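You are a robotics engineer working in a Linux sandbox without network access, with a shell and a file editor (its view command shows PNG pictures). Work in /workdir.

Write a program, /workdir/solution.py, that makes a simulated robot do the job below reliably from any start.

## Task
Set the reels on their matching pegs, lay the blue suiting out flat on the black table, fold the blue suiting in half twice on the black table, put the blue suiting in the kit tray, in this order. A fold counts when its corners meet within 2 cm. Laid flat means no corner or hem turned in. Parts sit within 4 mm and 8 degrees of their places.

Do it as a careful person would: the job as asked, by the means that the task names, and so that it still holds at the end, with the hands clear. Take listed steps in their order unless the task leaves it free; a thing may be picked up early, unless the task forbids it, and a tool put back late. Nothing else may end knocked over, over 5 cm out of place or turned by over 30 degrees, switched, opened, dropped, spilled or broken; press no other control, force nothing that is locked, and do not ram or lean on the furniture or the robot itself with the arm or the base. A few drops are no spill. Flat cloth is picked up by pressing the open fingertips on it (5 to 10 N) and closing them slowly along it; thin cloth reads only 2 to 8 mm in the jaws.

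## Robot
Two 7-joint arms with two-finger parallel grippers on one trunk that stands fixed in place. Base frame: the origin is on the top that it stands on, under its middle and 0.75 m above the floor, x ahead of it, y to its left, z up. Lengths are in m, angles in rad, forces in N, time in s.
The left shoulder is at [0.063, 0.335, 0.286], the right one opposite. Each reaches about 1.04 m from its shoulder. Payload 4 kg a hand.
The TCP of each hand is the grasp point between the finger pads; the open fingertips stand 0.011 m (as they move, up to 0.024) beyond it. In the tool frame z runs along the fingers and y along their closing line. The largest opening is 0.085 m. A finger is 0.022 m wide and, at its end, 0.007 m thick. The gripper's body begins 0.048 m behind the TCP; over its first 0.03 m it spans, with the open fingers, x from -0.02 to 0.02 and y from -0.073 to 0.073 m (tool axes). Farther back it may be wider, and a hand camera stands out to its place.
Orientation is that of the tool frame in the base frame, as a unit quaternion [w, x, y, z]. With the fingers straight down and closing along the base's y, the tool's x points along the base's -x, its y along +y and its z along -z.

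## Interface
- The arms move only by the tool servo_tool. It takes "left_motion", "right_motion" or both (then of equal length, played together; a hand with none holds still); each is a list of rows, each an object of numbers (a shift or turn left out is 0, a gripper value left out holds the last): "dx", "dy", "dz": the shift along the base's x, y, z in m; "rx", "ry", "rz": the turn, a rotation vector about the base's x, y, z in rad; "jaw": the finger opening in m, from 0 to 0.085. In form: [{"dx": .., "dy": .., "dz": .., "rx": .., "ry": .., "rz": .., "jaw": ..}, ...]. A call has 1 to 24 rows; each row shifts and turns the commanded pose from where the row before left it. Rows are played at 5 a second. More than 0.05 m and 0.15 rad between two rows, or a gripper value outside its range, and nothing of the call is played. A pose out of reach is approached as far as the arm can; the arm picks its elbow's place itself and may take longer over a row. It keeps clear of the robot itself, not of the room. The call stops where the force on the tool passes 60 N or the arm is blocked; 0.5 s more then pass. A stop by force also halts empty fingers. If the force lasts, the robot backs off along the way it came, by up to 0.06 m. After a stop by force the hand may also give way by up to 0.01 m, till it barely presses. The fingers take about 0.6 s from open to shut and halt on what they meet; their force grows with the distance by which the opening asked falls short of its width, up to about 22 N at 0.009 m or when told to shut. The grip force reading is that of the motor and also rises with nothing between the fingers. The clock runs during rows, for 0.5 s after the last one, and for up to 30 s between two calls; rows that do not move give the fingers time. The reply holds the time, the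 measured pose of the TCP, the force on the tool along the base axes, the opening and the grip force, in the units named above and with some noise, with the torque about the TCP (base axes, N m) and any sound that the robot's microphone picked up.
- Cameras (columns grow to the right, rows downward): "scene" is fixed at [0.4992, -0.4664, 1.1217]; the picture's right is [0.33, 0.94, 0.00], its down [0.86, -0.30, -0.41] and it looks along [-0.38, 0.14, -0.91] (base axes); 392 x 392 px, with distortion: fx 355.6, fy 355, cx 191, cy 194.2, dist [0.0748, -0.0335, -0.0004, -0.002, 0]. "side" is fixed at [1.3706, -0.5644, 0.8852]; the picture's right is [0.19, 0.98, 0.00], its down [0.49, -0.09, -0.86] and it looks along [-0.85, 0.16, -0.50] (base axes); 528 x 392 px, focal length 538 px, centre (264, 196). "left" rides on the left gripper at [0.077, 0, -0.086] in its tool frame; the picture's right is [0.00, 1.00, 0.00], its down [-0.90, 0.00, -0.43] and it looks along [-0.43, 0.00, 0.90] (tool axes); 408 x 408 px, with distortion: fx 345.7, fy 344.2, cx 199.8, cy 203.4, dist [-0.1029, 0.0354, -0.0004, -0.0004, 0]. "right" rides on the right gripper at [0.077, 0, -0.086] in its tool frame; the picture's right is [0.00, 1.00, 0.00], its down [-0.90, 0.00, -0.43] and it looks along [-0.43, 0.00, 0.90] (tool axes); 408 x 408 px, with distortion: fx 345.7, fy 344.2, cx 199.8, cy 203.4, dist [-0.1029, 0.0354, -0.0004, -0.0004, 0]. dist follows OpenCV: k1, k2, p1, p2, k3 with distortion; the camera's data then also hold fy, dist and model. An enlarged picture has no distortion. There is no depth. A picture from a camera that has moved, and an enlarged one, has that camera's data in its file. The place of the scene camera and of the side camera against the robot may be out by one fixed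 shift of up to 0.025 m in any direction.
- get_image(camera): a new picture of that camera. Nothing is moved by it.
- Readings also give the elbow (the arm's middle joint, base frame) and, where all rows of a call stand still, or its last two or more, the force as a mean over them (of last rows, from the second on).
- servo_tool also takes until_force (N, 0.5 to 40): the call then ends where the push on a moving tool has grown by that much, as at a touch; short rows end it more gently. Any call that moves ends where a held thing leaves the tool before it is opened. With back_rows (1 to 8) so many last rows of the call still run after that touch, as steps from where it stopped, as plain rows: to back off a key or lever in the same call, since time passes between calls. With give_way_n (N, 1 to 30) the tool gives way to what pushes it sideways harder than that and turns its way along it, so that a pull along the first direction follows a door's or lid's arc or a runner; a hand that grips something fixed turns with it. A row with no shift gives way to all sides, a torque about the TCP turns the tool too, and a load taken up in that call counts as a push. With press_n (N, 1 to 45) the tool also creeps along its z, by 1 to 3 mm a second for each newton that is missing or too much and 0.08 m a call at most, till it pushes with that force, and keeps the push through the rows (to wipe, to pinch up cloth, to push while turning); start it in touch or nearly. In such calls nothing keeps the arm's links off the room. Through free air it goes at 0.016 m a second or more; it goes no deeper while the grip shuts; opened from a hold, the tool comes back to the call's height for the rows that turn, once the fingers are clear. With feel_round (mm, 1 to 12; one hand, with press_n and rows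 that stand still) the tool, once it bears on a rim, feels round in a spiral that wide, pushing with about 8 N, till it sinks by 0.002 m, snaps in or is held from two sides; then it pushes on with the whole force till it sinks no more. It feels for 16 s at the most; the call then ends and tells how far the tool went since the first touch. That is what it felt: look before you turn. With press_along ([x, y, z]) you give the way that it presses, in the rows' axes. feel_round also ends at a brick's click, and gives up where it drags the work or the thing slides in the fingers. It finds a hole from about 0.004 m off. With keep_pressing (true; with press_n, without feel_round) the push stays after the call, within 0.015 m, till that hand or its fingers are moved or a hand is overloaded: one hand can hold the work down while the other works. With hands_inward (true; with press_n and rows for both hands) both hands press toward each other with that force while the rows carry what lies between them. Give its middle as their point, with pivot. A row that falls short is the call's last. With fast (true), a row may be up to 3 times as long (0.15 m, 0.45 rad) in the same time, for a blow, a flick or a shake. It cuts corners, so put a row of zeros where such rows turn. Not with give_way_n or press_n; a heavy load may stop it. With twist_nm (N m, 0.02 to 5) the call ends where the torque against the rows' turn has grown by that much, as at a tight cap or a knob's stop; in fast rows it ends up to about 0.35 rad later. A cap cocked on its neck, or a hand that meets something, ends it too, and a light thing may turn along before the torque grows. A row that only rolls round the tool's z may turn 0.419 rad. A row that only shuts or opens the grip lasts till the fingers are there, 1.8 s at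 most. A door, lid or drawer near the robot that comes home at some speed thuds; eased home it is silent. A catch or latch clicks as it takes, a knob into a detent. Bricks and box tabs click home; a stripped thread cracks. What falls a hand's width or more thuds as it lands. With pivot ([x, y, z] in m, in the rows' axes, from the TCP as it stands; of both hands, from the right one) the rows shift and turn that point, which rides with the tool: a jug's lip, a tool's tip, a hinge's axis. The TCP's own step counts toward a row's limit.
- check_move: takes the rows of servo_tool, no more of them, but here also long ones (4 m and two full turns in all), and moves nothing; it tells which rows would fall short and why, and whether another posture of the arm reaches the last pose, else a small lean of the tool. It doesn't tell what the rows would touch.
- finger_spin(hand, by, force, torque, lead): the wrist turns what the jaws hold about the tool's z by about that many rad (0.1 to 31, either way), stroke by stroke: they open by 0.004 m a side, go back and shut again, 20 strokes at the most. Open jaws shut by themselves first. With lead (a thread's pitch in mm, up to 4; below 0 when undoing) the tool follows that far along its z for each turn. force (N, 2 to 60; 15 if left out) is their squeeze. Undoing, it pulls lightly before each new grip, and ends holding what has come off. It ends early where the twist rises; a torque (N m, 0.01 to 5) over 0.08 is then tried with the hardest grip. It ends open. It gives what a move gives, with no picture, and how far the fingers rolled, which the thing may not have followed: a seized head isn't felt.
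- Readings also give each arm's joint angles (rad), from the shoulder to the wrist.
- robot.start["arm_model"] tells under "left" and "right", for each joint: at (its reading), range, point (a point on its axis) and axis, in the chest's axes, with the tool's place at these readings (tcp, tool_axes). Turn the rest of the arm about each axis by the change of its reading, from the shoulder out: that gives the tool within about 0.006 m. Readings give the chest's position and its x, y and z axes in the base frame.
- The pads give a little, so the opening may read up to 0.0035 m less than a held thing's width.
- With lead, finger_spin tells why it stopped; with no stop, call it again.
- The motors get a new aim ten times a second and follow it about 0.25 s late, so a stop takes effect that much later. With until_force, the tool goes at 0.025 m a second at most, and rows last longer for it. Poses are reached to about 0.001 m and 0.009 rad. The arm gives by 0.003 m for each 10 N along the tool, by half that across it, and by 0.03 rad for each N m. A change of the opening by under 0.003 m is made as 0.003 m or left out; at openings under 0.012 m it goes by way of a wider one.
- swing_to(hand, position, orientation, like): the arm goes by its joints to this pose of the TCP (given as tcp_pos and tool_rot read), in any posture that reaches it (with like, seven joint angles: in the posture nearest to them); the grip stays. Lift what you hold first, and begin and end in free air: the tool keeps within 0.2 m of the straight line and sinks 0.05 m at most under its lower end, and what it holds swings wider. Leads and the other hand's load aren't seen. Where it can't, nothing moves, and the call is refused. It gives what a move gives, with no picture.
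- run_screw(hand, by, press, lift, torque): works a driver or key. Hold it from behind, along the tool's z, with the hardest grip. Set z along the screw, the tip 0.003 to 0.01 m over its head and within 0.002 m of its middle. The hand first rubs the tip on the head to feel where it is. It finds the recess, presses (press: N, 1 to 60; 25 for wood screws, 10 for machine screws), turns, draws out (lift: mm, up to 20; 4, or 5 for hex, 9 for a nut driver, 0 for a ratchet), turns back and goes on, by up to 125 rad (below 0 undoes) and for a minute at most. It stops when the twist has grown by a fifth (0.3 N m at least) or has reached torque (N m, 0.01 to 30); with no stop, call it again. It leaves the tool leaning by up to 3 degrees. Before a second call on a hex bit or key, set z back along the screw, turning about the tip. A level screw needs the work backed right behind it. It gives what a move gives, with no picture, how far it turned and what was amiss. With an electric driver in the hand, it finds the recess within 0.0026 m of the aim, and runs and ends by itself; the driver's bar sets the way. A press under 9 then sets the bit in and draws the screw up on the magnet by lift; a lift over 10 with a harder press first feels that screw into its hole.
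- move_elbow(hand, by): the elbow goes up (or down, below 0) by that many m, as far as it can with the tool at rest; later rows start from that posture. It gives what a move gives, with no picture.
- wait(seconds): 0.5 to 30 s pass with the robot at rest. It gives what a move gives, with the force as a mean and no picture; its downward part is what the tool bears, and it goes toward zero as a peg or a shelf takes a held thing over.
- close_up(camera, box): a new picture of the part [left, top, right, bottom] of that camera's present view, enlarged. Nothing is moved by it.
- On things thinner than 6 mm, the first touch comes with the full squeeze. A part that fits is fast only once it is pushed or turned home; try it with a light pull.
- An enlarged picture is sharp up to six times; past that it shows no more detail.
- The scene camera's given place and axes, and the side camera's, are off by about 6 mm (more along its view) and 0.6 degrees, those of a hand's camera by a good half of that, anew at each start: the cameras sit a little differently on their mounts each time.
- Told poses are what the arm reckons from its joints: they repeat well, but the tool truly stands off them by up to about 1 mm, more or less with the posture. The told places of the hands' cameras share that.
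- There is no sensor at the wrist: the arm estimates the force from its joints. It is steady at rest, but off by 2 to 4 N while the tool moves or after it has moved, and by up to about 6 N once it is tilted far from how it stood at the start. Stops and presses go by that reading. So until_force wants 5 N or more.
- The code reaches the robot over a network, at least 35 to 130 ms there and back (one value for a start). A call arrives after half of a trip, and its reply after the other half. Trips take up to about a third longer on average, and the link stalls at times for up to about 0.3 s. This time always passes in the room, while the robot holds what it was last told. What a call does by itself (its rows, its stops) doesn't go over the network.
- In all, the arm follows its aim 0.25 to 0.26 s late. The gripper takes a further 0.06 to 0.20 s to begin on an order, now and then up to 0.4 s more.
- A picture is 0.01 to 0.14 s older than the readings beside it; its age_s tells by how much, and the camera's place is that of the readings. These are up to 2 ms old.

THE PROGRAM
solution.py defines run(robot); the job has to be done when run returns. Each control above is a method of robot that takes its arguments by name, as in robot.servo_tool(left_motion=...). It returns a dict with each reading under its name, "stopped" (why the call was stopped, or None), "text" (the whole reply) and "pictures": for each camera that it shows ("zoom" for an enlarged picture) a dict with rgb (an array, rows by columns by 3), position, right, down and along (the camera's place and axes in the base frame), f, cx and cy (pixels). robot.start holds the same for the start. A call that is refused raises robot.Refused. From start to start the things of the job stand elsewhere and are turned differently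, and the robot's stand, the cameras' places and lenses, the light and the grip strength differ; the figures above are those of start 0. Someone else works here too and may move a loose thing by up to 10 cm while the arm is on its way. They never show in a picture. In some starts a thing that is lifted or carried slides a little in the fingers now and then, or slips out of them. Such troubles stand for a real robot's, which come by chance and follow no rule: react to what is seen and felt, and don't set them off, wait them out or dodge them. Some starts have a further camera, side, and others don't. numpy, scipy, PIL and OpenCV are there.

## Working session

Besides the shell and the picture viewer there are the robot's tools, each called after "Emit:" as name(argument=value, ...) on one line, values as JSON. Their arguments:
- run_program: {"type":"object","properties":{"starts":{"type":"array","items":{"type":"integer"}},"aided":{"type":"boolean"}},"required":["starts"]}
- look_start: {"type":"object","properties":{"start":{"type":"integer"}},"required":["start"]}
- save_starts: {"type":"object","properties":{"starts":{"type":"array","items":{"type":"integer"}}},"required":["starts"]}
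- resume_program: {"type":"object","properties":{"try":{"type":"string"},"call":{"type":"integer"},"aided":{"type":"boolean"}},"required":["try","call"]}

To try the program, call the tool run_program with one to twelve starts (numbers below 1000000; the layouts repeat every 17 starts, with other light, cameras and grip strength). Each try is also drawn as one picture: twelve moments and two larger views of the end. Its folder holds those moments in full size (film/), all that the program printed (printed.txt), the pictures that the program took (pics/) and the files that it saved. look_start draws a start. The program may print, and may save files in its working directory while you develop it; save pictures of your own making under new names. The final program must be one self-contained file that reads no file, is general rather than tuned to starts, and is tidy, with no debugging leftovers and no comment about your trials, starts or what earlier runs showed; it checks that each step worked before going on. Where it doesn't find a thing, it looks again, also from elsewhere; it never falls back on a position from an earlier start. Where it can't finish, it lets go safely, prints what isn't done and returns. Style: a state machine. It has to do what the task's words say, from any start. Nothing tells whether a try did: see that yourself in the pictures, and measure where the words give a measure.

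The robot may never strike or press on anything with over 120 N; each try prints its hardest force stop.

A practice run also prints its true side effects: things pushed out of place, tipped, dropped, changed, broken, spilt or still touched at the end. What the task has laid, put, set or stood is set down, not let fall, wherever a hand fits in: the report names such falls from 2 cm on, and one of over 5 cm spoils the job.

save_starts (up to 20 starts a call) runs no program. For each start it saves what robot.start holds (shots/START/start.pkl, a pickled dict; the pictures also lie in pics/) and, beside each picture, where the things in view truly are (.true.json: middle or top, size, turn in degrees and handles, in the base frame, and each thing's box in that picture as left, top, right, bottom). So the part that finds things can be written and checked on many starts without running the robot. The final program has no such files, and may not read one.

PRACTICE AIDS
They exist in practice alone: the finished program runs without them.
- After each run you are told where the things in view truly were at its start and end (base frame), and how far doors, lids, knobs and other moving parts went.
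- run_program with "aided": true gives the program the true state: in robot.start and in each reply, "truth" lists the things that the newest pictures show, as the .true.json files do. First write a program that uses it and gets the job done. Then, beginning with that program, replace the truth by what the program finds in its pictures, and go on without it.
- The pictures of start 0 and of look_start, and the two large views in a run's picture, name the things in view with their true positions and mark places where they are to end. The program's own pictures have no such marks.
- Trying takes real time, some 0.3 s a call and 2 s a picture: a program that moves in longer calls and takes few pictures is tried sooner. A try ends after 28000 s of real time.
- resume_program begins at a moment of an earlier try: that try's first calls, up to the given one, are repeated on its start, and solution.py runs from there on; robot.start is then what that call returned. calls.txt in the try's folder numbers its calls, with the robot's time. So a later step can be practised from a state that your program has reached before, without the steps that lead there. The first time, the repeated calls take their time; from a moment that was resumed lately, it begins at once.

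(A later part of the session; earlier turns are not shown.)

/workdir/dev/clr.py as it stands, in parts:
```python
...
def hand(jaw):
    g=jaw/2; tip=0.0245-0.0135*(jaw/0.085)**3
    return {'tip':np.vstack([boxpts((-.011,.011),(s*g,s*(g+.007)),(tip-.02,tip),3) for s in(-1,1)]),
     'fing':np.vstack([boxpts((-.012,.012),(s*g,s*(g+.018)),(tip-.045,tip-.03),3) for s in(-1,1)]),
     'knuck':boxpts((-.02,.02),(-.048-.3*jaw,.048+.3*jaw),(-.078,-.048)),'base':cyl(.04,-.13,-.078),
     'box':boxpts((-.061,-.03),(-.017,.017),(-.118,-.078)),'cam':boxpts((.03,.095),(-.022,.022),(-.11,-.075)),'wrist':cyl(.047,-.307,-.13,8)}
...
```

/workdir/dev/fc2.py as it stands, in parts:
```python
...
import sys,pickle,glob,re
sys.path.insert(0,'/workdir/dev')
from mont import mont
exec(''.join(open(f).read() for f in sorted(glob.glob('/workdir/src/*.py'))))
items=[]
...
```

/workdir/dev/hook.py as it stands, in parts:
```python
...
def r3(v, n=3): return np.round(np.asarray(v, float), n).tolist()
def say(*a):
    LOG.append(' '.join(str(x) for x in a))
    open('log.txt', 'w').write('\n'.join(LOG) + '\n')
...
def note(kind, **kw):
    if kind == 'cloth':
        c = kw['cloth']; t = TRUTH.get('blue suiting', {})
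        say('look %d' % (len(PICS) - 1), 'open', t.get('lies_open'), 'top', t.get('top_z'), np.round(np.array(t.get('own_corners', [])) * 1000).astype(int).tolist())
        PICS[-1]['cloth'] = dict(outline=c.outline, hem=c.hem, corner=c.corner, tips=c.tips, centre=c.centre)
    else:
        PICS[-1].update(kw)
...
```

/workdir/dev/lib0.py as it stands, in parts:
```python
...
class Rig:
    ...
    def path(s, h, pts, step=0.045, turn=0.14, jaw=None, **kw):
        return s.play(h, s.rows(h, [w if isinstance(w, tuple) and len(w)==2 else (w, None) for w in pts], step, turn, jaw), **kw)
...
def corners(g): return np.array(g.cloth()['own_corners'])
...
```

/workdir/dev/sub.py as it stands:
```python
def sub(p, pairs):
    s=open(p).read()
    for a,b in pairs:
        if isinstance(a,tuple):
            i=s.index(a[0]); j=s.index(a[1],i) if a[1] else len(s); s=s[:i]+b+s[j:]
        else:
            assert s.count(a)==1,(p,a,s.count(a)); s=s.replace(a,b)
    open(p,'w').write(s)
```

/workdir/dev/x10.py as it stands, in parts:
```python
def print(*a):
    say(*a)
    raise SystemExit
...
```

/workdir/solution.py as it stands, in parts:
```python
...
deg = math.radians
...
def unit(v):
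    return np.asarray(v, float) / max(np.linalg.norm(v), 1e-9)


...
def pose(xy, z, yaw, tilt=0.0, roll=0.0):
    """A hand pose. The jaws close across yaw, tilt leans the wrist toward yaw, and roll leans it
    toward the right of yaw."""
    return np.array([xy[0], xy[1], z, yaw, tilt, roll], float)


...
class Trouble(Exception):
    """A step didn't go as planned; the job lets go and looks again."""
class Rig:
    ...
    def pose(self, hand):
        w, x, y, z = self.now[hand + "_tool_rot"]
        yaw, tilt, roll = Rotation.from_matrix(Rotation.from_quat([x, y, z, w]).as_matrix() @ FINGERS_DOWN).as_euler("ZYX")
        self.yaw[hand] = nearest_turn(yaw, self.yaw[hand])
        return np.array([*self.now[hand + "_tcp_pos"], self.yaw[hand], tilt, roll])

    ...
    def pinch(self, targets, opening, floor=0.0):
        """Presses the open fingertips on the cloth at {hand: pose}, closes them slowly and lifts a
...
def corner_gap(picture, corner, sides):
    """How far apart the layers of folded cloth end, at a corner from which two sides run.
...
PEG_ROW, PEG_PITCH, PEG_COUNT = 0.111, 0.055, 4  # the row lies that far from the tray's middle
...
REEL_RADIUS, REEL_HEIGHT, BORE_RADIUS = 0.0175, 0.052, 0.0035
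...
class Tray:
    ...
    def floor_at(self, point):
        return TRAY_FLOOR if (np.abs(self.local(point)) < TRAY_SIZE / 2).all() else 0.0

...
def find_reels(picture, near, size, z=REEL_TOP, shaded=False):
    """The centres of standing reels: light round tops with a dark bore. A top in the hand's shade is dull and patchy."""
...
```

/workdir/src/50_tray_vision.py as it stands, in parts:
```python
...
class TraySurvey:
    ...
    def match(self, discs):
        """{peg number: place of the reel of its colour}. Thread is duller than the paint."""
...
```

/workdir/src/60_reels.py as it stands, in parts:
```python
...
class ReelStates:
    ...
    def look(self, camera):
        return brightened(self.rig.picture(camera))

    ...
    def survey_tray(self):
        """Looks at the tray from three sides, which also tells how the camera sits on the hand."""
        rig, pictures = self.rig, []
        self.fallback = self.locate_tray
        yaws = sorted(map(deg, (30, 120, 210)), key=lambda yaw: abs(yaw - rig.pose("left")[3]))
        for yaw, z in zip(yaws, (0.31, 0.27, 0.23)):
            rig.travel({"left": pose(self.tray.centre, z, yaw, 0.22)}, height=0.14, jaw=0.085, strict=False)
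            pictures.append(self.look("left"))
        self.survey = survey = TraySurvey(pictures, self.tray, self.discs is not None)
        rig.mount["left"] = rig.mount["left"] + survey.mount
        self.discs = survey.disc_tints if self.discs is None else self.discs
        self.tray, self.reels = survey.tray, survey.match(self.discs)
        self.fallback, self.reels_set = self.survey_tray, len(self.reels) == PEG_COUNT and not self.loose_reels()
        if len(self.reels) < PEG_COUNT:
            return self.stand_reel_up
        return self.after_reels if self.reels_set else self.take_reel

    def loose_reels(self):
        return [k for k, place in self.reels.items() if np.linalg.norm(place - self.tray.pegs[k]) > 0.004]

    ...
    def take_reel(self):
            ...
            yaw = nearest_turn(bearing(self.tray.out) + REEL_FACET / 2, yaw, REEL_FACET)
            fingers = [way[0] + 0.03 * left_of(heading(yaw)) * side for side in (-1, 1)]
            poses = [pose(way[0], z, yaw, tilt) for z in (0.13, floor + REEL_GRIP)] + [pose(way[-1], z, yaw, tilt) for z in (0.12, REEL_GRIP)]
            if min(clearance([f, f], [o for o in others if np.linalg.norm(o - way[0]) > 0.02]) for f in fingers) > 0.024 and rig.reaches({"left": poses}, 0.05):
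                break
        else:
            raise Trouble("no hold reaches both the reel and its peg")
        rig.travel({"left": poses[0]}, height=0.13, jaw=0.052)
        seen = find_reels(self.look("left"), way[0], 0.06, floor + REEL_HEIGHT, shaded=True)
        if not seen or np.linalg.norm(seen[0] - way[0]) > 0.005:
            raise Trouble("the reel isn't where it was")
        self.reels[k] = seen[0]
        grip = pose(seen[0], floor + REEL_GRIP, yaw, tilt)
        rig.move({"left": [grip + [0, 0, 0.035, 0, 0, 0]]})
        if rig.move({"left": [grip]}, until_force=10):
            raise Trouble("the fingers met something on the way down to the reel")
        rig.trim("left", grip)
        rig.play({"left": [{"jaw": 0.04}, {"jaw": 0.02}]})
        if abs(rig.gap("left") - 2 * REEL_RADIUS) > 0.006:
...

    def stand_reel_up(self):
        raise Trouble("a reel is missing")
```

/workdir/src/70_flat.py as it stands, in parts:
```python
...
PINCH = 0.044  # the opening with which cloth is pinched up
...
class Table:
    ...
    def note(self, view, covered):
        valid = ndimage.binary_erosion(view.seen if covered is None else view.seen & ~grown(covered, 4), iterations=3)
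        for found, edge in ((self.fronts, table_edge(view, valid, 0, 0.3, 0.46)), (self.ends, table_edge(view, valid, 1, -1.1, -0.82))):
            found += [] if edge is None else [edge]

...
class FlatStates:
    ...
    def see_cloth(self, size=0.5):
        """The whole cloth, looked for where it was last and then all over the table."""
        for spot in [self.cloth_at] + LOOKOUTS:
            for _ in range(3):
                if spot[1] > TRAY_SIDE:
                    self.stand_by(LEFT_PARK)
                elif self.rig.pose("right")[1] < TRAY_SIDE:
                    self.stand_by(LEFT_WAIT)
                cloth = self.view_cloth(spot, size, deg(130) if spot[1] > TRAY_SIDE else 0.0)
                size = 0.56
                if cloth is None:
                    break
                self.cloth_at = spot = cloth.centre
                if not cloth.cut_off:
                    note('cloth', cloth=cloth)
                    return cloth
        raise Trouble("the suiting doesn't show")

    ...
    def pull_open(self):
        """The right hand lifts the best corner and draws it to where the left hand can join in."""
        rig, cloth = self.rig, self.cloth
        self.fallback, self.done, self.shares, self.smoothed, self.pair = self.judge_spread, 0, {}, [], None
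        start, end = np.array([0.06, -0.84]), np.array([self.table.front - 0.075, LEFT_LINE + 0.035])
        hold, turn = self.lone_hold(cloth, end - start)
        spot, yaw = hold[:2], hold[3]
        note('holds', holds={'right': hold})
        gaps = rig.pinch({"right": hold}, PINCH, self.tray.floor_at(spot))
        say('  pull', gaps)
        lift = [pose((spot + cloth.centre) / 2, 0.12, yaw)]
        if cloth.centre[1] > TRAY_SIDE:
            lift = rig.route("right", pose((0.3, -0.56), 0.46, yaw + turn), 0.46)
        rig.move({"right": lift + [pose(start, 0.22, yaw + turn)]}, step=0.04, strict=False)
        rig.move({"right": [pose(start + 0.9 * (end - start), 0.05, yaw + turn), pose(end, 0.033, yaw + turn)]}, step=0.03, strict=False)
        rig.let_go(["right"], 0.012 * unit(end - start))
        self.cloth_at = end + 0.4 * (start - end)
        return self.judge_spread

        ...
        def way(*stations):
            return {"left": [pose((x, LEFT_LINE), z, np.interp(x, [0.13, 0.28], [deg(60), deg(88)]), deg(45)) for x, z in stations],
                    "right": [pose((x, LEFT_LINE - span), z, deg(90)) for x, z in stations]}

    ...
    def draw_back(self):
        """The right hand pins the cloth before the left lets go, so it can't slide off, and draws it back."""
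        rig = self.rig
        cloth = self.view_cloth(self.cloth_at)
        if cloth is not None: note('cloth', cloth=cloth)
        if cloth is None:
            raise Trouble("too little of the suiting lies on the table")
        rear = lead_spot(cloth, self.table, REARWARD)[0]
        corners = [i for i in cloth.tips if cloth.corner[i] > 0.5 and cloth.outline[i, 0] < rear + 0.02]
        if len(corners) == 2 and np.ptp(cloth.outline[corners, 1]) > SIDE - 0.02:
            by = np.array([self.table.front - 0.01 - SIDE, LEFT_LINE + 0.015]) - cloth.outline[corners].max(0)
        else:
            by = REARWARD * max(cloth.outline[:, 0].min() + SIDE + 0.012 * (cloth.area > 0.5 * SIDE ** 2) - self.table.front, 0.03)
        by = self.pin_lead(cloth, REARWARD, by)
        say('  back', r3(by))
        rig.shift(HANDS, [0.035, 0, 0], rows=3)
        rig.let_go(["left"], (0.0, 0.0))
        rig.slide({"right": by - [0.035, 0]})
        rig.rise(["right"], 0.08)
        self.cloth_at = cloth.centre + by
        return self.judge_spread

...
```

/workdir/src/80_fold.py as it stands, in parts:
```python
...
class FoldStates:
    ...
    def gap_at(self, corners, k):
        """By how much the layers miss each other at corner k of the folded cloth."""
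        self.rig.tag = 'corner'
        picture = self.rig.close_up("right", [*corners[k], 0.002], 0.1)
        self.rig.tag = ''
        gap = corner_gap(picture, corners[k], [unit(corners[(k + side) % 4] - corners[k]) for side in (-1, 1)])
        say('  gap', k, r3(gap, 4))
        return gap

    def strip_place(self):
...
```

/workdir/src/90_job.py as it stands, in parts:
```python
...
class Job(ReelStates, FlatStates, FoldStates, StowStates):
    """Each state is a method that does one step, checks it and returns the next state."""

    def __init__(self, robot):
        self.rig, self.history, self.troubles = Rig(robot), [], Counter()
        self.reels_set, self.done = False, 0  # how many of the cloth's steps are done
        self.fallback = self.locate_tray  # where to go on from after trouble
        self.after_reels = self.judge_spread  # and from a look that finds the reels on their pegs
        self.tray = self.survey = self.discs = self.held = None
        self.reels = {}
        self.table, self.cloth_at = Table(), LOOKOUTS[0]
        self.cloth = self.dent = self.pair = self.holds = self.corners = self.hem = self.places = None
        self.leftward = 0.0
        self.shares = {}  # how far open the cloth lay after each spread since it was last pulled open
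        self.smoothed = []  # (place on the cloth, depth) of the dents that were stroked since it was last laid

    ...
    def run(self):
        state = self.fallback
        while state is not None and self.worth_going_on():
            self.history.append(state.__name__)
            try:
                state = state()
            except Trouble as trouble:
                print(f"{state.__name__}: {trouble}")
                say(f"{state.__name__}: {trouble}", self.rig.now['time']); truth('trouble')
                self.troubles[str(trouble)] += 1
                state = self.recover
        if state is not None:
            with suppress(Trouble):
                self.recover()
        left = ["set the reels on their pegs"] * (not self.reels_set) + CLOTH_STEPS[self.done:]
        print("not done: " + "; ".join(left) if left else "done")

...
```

View /workdir/view/a.png

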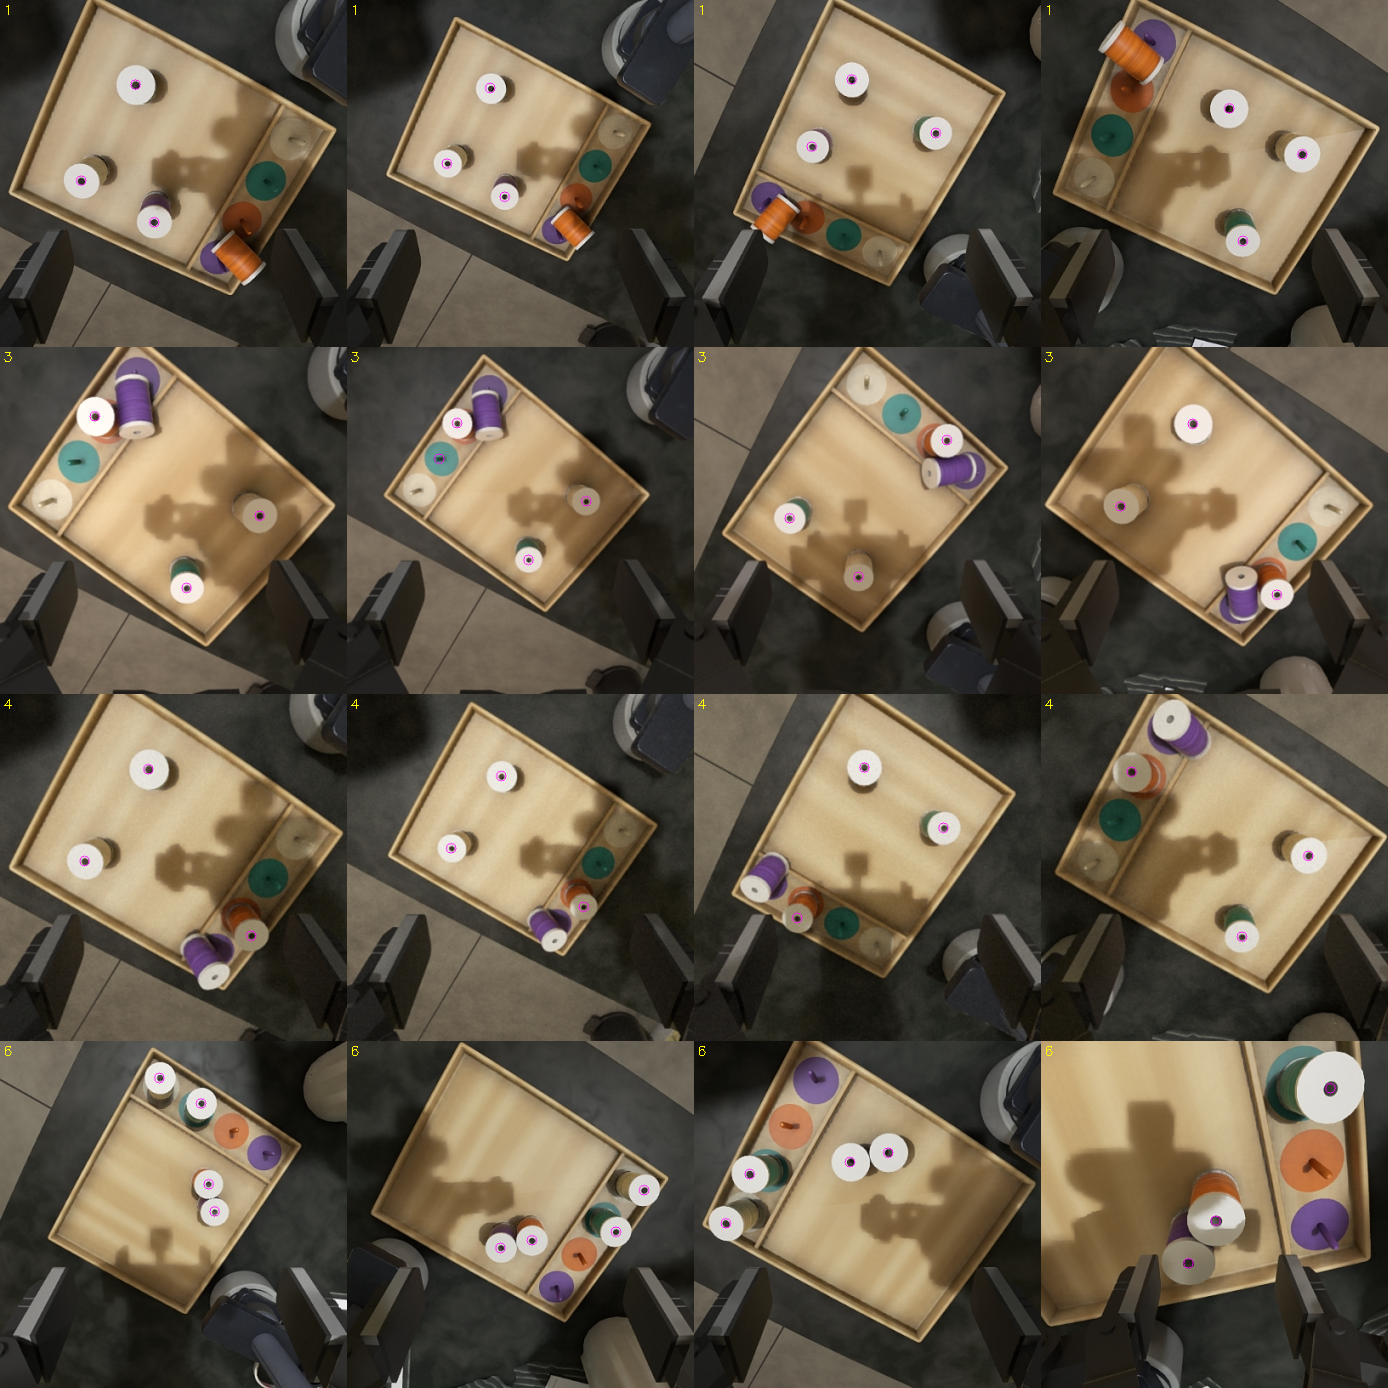

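```bash
cd /workdir; python - <<'E'
import glob,re,numpy as np
n=0;big=[]
for f in sorted(glob.glob('runs/*/log.txt')):
    if '068' in f: continue
    for l in open(f):
        m=re.match(r'in hand (\d) (\[.*\]) disc',l)
        if m:
            n+=1; v=eval(m.group(2))
            if not v or np.linalg.norm(v[0])>2.5: big.append((f[5:-8],l.strip()))
print(n); [print(b) for b in big]
E
grep -l "left the tool" runs/0[4-6]*/printed.txt | wc -l; ls -d runs/0[4-6]* | wc -l; grep -H -E "^(take_reel|set_reel|survey_tray|stand_reel)" runs/0[0-6]*/printed.txt | grep -v 068_ | cut -c1-150 | tail -30; grep -H "left the tool" runs/0[5-6]*/printed.txt | cut -c6-90
```

```text
416
('026_start203', 'in hand 1 [] disc [-0.9, 0.9] gap 0.0345 foot [-0.2, 0.0, 54.8] off [0.2, -0.4] [180.1, 0.1, 0.1] t 20.8')
('026_start203', 'in hand 0 [] disc [-1.2, 0.2] gap 0.0348 foot [0.1, -0.3, 54.1] off [-0.9, 0.6] [180.3, -0.1, -0.1] t 33.7')
('026_start203', 'in hand 2 [] disc [-0.8, -0.1] gap 0.0348 foot [-0.5, -0.1, 54.2] off [-0.5, -0.1] [180.5, 0.1, 0.0] t 47.6')
('026_start206', 'in hand 1 [] disc [0.2, 0.3] gap 0.0347 foot [0.0, -0.0, 55.2] off [-0.1, 0.7] [179.5, 0.1, -0.1] t 21.9')
('026_start206', 'in hand 0 [] disc [0.2, 0.3] gap 0.0347 foot [0.4, -0.0, 54.7] off [0.2, 0.0] [180.0, -0.1, -0.1] t 35.5')
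('026_start210', 'in hand 0 [] disc [-0.9, 0.1] gap 0.0347 foot [0.0, -0.0, 54.4] off [-0.1, 0.2] [180.2, -0.2, 0.2] t 51.6')
('026_start210', 'in hand 2 [] disc [-0.6, -0.4] gap 0.0347 foot [-0.7, -0.2, 54.2] off [0.3, -0.7] [180.1, -0.2, 0.1] t 65.6')
('026_start212', 'in hand 1 [] disc [-0.8, -1.4] gap 0.0337 foot [-0.6, -0.1, 54.4] off [-0.2, 0.6] [180.0, -0.1, -0.1] t 21.5')
('026_start212', 'in hand 0 [] disc [-1.6, -0.3] gap 0.0337 foot [-0.5, -0.1, 54.3] off [-0.5, 0.4] [179.7, 0.1, -0.2] t 34.3')
('026_start212', 'in hand 2 [] disc [-2.6, -0.4] gap 0.0337 foot [0.4, 0.0, 53.5] off [0.7, 0.3] [180.1, 0.0, 0.0] t 49.4')
('026_start212', 'in hand 3 [] disc [-1.6, -0.6] gap 0.0337 foot [0.6, -0.1, 54.1] off [-0.2, 0.6] [180.1, 0.3, -0.2] t 64.6')
('039_start408', 'in hand 3 [[-1.8, -1.8]] disc [-0.4, -0.4] gap 0.0348 t 69.4')
('059_start540', 'in hand 3 [[-2.5, -0.5]] disc [-0.0, 1.6] gap 0.0345 t 67.2')
('059_start544', 'in hand 3 [[-2.7, -0.5]] disc [1.3, -1.0] gap 0.0347 t 66.4')
('062_start560', 'in hand 1 [[-2.6, 0.8]] disc [1.5, -1.9] gap 0.0348 t 22.8')
('062_start560', 'in hand 3 [] disc [0.2, -0.6] gap 0.0348 t 164.1')
('064_start571', 'in hand 0 [[4.4, -0.3]] disc [0.4, -0.6] gap 0.0347 t 36.6')
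('064_start573', 'in hand 2 [[-2.3, -1.5]] disc [-0.6, 1.7] gap 0.0341 t 49.8')
('064_start573', 'in hand 3 [[-1.6, -2.2]] disc [-0.1, 1.4] gap 0.0343 t 65.4')
('065_start604', 'in hand 2 [[-2.9, 0.7]] disc [0.7, -0.8] gap 0.0344 t 51.4')
('065_start604', 'in hand 3 [[-2.3, 1.5]] disc [0.2, -0.7] gap 0.0344 t 66.0')
('065_start608', 'in hand 1 [[2.5, -1.2]] disc [-0.5, 0.1] gap 0.0343 t 23.3')
('065_start612', 'in hand 1 [[2.7, -2.0]] disc [-1.5, 1.6] gap 0.035 t 22.6')
('065_start612', 'in hand 0 [[2.0, -1.7]] disc [-1.9, 2.4] gap 0.035 t 36.1')
('065_start612', 'in hand 3 [[2.0, -1.6]] disc None gap 0.0346 t 64.8')
('066_start615', 'in hand 3 [[-3.5, 0.2]] disc [-0.7, -0.2] gap 0.0337 t 73.4')
('066_start619', 'in hand 3 [[-4.4, 0.0]] disc [-0.7, 0.9] gap 0.0334 t 66.8')
('066_start621', 'in hand 3 [[3.0, 0.3]] disc [-0.4, -0.4] gap 0.0335 t 68.6')
('067_start626', 'in hand 0 [[2.5, -2.5]] disc [-1.1, 0.0] gap 0.0336 t 36.6')
('067_start626', 'in hand 2 [[1.4, -2.2]] disc [-1.0, -0.4] gap 0.0336 t 51.8')
('067_start626', 'in hand 3 [[1.6, -2.3]] disc [-0.7, -0.5] gap 0.0336 t 66.9')
('067_start634', 'in hand 2 [[3.2, 0.7]] disc [0.3, -0.8] gap 0.0335 t 53.0')
17
122
runs/059_start542/printed.txt:stand_reel_up: a reel is missing
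runs/062_start560/printed.txt:set_reel: the reel has slid in the fingers
runs/062_start560/printed.txt:set_reel: the reel has slid in the fingers
runs/062_start560/printed.txt:set_reel: the reel has slid in the fingers
runs/064_start568/printed.txt:survey_tray: the pegs don't show
runs/064_start569/printed.txt:survey_tray: the pegs don't show
runs/064_start569/printed.txt:set_reel: the reel has slid in the fingers
runs/064_start569/printed.txt:stand_reel_up: a reel is missing
runs/064_start569/printed.txt:stand_reel_up: a reel is missing
runs/064_start569/printed.txt:survey_tray: the pegs don't show
runs/064_start569/printed.txt:stand_reel_up: a reel is missing
runs/064_start569/printed.txt:stand_reel_up: a reel is missing
runs/064_start569/printed.txt:survey_tray: the tray isn't where it was
runs/064_start569/printed.txt:survey_tray: the tray isn't where it was
runs/064_start569/printed.txt:stand_reel_up: a reel is missing
runs/064_start569/printed.txt:stand_reel_up: a reel is missing
runs/064_start569/printed.txt:stand_reel_up: a reel is missing
runs/064_start569/printed.txt:stand_reel_up: a reel is missing
runs/065_start601/printed.txt:survey_tray: the pegs don't show
runs/067_start631/printed.txt:survey_tray: the tray isn't where it was
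055_start520/printed.txt:spread: stopped in row 2 (left hand): the held thing left th
059_start539/printed.txt:spread: stopped in row 12 (left hand): the held thing left t
059_start541/printed.txt:spread: stopped in row 17 (right hand): the held thing left 
059_start543/printed.txt:spread: stopped in row 2 (right hand): the held thing left t
059_start543/printed.txt:spread: stopped in row 19 (left hand): the held thing left t
059_start546/printed.txt:spread: stopped in row 1 (left hand): the held thing left th
059_start550/printed.txt:spread: stopped in row 20 (right hand): the held thing left 
062_start553/printed.txt:spread: stopped in row 13 (left hand): the held thing left t
064_start564/printed.txt:spread: stopped in row 20 (left hand): the held thing left t
064_start568/printed.txt:spread: stopped in row 10 (left hand): the held thing left t
064_start570/printed.txt:spread: stopped in row 24 (left hand): the held thing left t
064_start573/printed.txt:spread: stopped in row 15 (left hand): the held thing left t
066_start620/printed.txt:spread: stopped in row 2 (left hand): the held thing left th
067_start631/printed.txt:spread: stopped in row 5 (left hand): the held thing left th
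067_start634/printed.txt:spread: stopped in row 21 (left hand): the held thing left t
067_start634/printed.txt:spread: stopped in row 7 (left hand): the held thing left th
067_start636/printed.txt:spread: stopped in row 9 (right hand): the held thing left t
067_start636/printed.txt:pull_open: stopped in row 22 (right hand): the held thing le
```

```bash
cd /workdir; python - <<'E'
import sys
sys.path.insert(0,'/workdir/dev')
from sub import sub
sub('/workdir/src/60_reels.py',[
('''        """Looks at the tray from three sides, which also tells how the camera sits on the hand."""
        rig, pictures = self.rig, []
        self.fallback = self.locate_tray
        yaws = sorted(map(deg, (30, 120, 210)), key=lambda yaw: abs(yaw - rig.pose("left")[3]))
        for yaw, z in zip(yaws, (0.31, 0.27, 0.23)):
''','''        """Looks at the tray from three sides, which also tells how the camera sits on the hand.
        After a look that fell short, it looks from other sides and from higher up."""
        rig, pictures = self.rig, []
        self.fallback, again = self.locate_tray, self.poor_surveys % 4
        self.poor_surveys += 1
        yaws = sorted(np.radians([30, 120, 210]) + deg((0, -20, 20, -40)[again]), key=lambda yaw: abs(yaw - rig.pose("left")[3]))
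        for yaw, z in zip(yaws, np.array([0.31, 0.27, 0.23]) + 0.04 * again):
'''),
('''        if len(self.reels) < PEG_COUNT:
            return self.stand_reel_up
''','''        if len(self.reels) < PEG_COUNT and not (again == 3 and self.loose_reels()):
            raise Trouble("a reel doesn't stand anywhere in sight")
        self.poor_surveys = 0
'''),
('''

    def stand_reel_up(self):
        raise Trouble("a reel is missing")
''','\n'),
('''        seen = find_reels(self.look("left"), way[0], 0.06, floor + REEL_HEIGHT, shaded=True)
        if not seen or np.linalg.norm(seen[0] - way[0]) > 0.005:
''','''        seen = [s for s in find_reels(self.look("left"), way[0], 0.06, floor + REEL_HEIGHT, shaded=True) if np.linalg.norm(s - way[0]) < 0.005]
        if not seen:
'''),
])
sub('/workdir/src/90_job.py',[
('''        self.reels = {}
''','''        self.reels, self.poor_surveys = {}, 0
'''),
('''            except Trouble as trouble:
''','''            except (Trouble, ValueError, IndexError, cv2.error) as trouble:  # a useless picture can also break the arithmetic
'''),
])
sub('/workdir/src/70_flat.py',[
('''        gaps = rig.pinch({"right": hold}, PINCH, self.tray.floor_at(spot))
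        say('  pull', gaps)
''','''        rig.pinch({"right": hold}, PINCH, self.tray.floor_at(spot))
        say('  pull', rig.gap('right'))
'''),
('''        if cloth is not None: note('cloth', cloth=cloth)
''','''        note('cloth', cloth=cloth)
'''),
])
sub('/workdir/src/80_fold.py',[
('''        gap = corner_gap(picture, corners[k], [unit(corners[(k + side) % 4] - corners[k]) for side in (-1, 1)])
        say('  gap', k, r3(gap, 4))
        return gap
''','''        return corner_gap(picture, corners[k], [unit(corners[(k + side) % 4] - corners[k]) for side in (-1, 1)])
''')])
s=open('/workdir/dev/hook.py').read()
s=s.replace("    if kind == 'cloth':\n","    if kind == 'cloth' and kw['cloth'] is None: return\n    if kind == 'cloth':\n")
s+='''_gap_at = Job.gap_at
def gap_at(self, corners, k):
    gap = _gap_at(self, corners, k); say('  gap', k, r3(gap, 4)); return gap
Job.gap_at = gap_at
'''
open('/workdir/dev/hook.py','w').write(s)
E
cat > dev/final.py <<'E'
"""src/*.py without the development calls -> solution.py"""
import glob,re,ast
text=''.join(open(f).read() for f in sorted(glob.glob('/workdir/src/*.py')))
lines=[l for l in text.split('\n') if not re.match(r"\s*((say|truth|note)\(|(self\.)?rig\.tag = )",l)]
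text=re.sub(r'\n{4,}','\n\n\n','\n'.join(lines)).rstrip()+'\n'
tree=ast.parse(text)
assert not re.search(r'\b(say|truth|r3)\(|\.tag\b',text)
open('/workdir/solution.py','w').write(text)
print(len(text.split('\n')),'lines; longest',max(map(len,text.split('\n'))))
# unused names
for f in ast.walk(tree):
    if isinstance(f,ast.FunctionDef):
        st={n.id for n in ast.walk(f) if isinstance(n,ast.Name) and isinstance(n.ctx,ast.Store)}|{a.arg for a in f.args.args}
        ld={n.id for n in ast.walk(f) if isinstance(n,ast.Name) and isinstance(n.ctx,ast.Load)}
        if st-ld-{'_','self'}: print('unused in',f.name,st-ld-{'_','self'})
        if len(re.findall(r'\b%s\b'%f.name,text))<2 and f.name!='__init__': print('unused function',f.name)
for n in tree.body:
    if isinstance(n,ast.Assign):
        for t in ast.walk(n.targets[0]):
            if isinstance(t,ast.Name) and len(re.findall(r'\b%s\b'%t.id,text))<2: print('unused constant',t.id)
for a in set(re.findall(r'self\.(\w+)',text)):
    if len(re.findall(r'\.%s\b|def %s\b'%(a,a),text))<2: print('attr once',a)
E
python dev/final.py; grep -n -i -E "start |trial|run [0-9]|seed|debug|TODO" solution.py | head -20
```

```text
1701 lines; longest 175
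unused in note {'found'}
unused in double_over {'rig'}
unused in lay_packet {'rig'}
257:        start = self.pose(hand)
1274:        rig.move({"right": [pose(start + 0.9 * (end - start), 0.05, yaw + turn), pose(end, 0.033, yaw + turn)]}, step=0.03, strict=False)
1276:        self.cloth_at = end + 0.4 * (start - end)
1423:        start = pose((seen + FINGER_WIDTH / 2 + 0.011, y), 0.014, math.pi)
1424:        rig.travel({"right": start + UP / 2}, jaw=0.0)
```

```bash
cd /workdir && ls && ls src dev && cat dev/final.py && wc -l solution.py src/*
```

```text
__pycache__
dev
pics
runs
shots
solution.py
src
src_bak_054
src_bak_055
src_bak_059
src_bak_062
src_bak_064
src_bak_064b
src_bak_065
src_bak_066
src_bak_067
start0
view
dev:
ap.py
b.sh
cg.py
cg_fn.py
ch.py
chain.py
clr.py
cz.py
cz2.py
db.py
e1.py
e10.py
e11.py
e12.py
e13.py
e14.py
e15.py
e16.py
e17.py
e18.py
e19.py
e2.py
e3.py
e4.py
e5.py
e6.py
e7.py
e8.py
e9.py
ears.py
ears2.py
eg.py
ev.py
f2.py
f3.py
f4.py
f5.py
f6.py
f7.py
f8.py
fc.py
fc2.py
final.py
fl.py
hm.py
hook.py
ik.py
ik2.py
ik3.py
js.py
last.sh
lib0.py
lk.py
lr.py
m.py
mesh1.py
mesh2.py
mont.py
mount.py
ms.py
oh.py
old_fold.py
pk.py
points.py
pu.py
rk.py
rl.py
ry.py
ry2.py
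seq.sh
snaps.py
sp.py
su.py
sub.py
sv.py
t1.py
t2.py
tc.py
te.py
tq.py
tt.py
tv.py
tz.py
vr.py
vz.py
x1.py
x10.py
x11.py
x12.py
x13.py
x14.py
x15.py
x16.py
x17.py
x18.py
x19.py
x2.py
x20.py
x21.py
x3.py
x4.py
x5.py
x6.py
x7.py
x8.py
x9.py

src:
10_head.py
20_geometry.py
30_rig.py
40_cloth_vision.py
50_tray_vision.py
60_reels.py
70_flat.py
80_fold.py
85_stow.py
90_job.py
"""src/*.py without the development calls -> solution.py"""
import glob,re,ast
text=''.join(open(f).read() for f in sorted(glob.glob('/workdir/src/*.py')))
lines=[l for l in text.split('\n') if not re.match(r"\s*((say|truth|note)\(|(self\.)?rig\.tag = )",l)]
text=re.sub(r'\n{4,}','\n\n\n','\n'.join(lines)).rstrip()+'\n'
tree=ast.parse(text)
assert not re.search(r'\b(say|truth|r3)\(|\.tag\b',text)
open('/workdir/solution.py','w').write(text)
print(len(text.split('\n')),'lines; longest',max(map(len,text.split('\n'))))
# unused names
for f in ast.walk(tree):
    if isinstance(f,ast.FunctionDef):
        st={n.id for n in ast.walk(f) if isinstance(n,ast.Name) and isinstance(n.ctx,ast.Store)}|{a.arg for a in f.args.args}
        ld={n.id for n in ast.walk(f) if isinstance(n,ast.Name) and isinstance(n.ctx,ast.Load)}
        if st-ld-{'_','self'}: print('unused in',f.name,st-ld-{'_','self'})
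        if len(re.findall(r'\b%s\b'%f.name,text))<2 and f.name!='__init__': print('unused function',f.name)
for n in tree.body:
    if isinstance(n,ast.Assign):
        for t in ast.walk(n.targets[0]):
            if isinstance(t,ast.Name) and len(re.findall(r'\b%s\b'%t.id,text))<2: print('unused constant',t.id)
for a in set(re.findall(r'self\.(\w+)',text)):
    if len(re.findall(r'\.%s\b|def %s\b'%(a,a),text))<2: print('attr once',a)
  1700 solution.py
    17 src/10_head.py
   117 src/20_geometry.py
   229 src/30_rig.py
   215 src/40_cloth_vision.py
   243 src/50_tray_vision.py
   149 src/60_reels.py
   409 src/70_flat.py
   220 src/80_fold.py
    65 src/85_stow.py
    82 src/90_job.py
  3446 total
```

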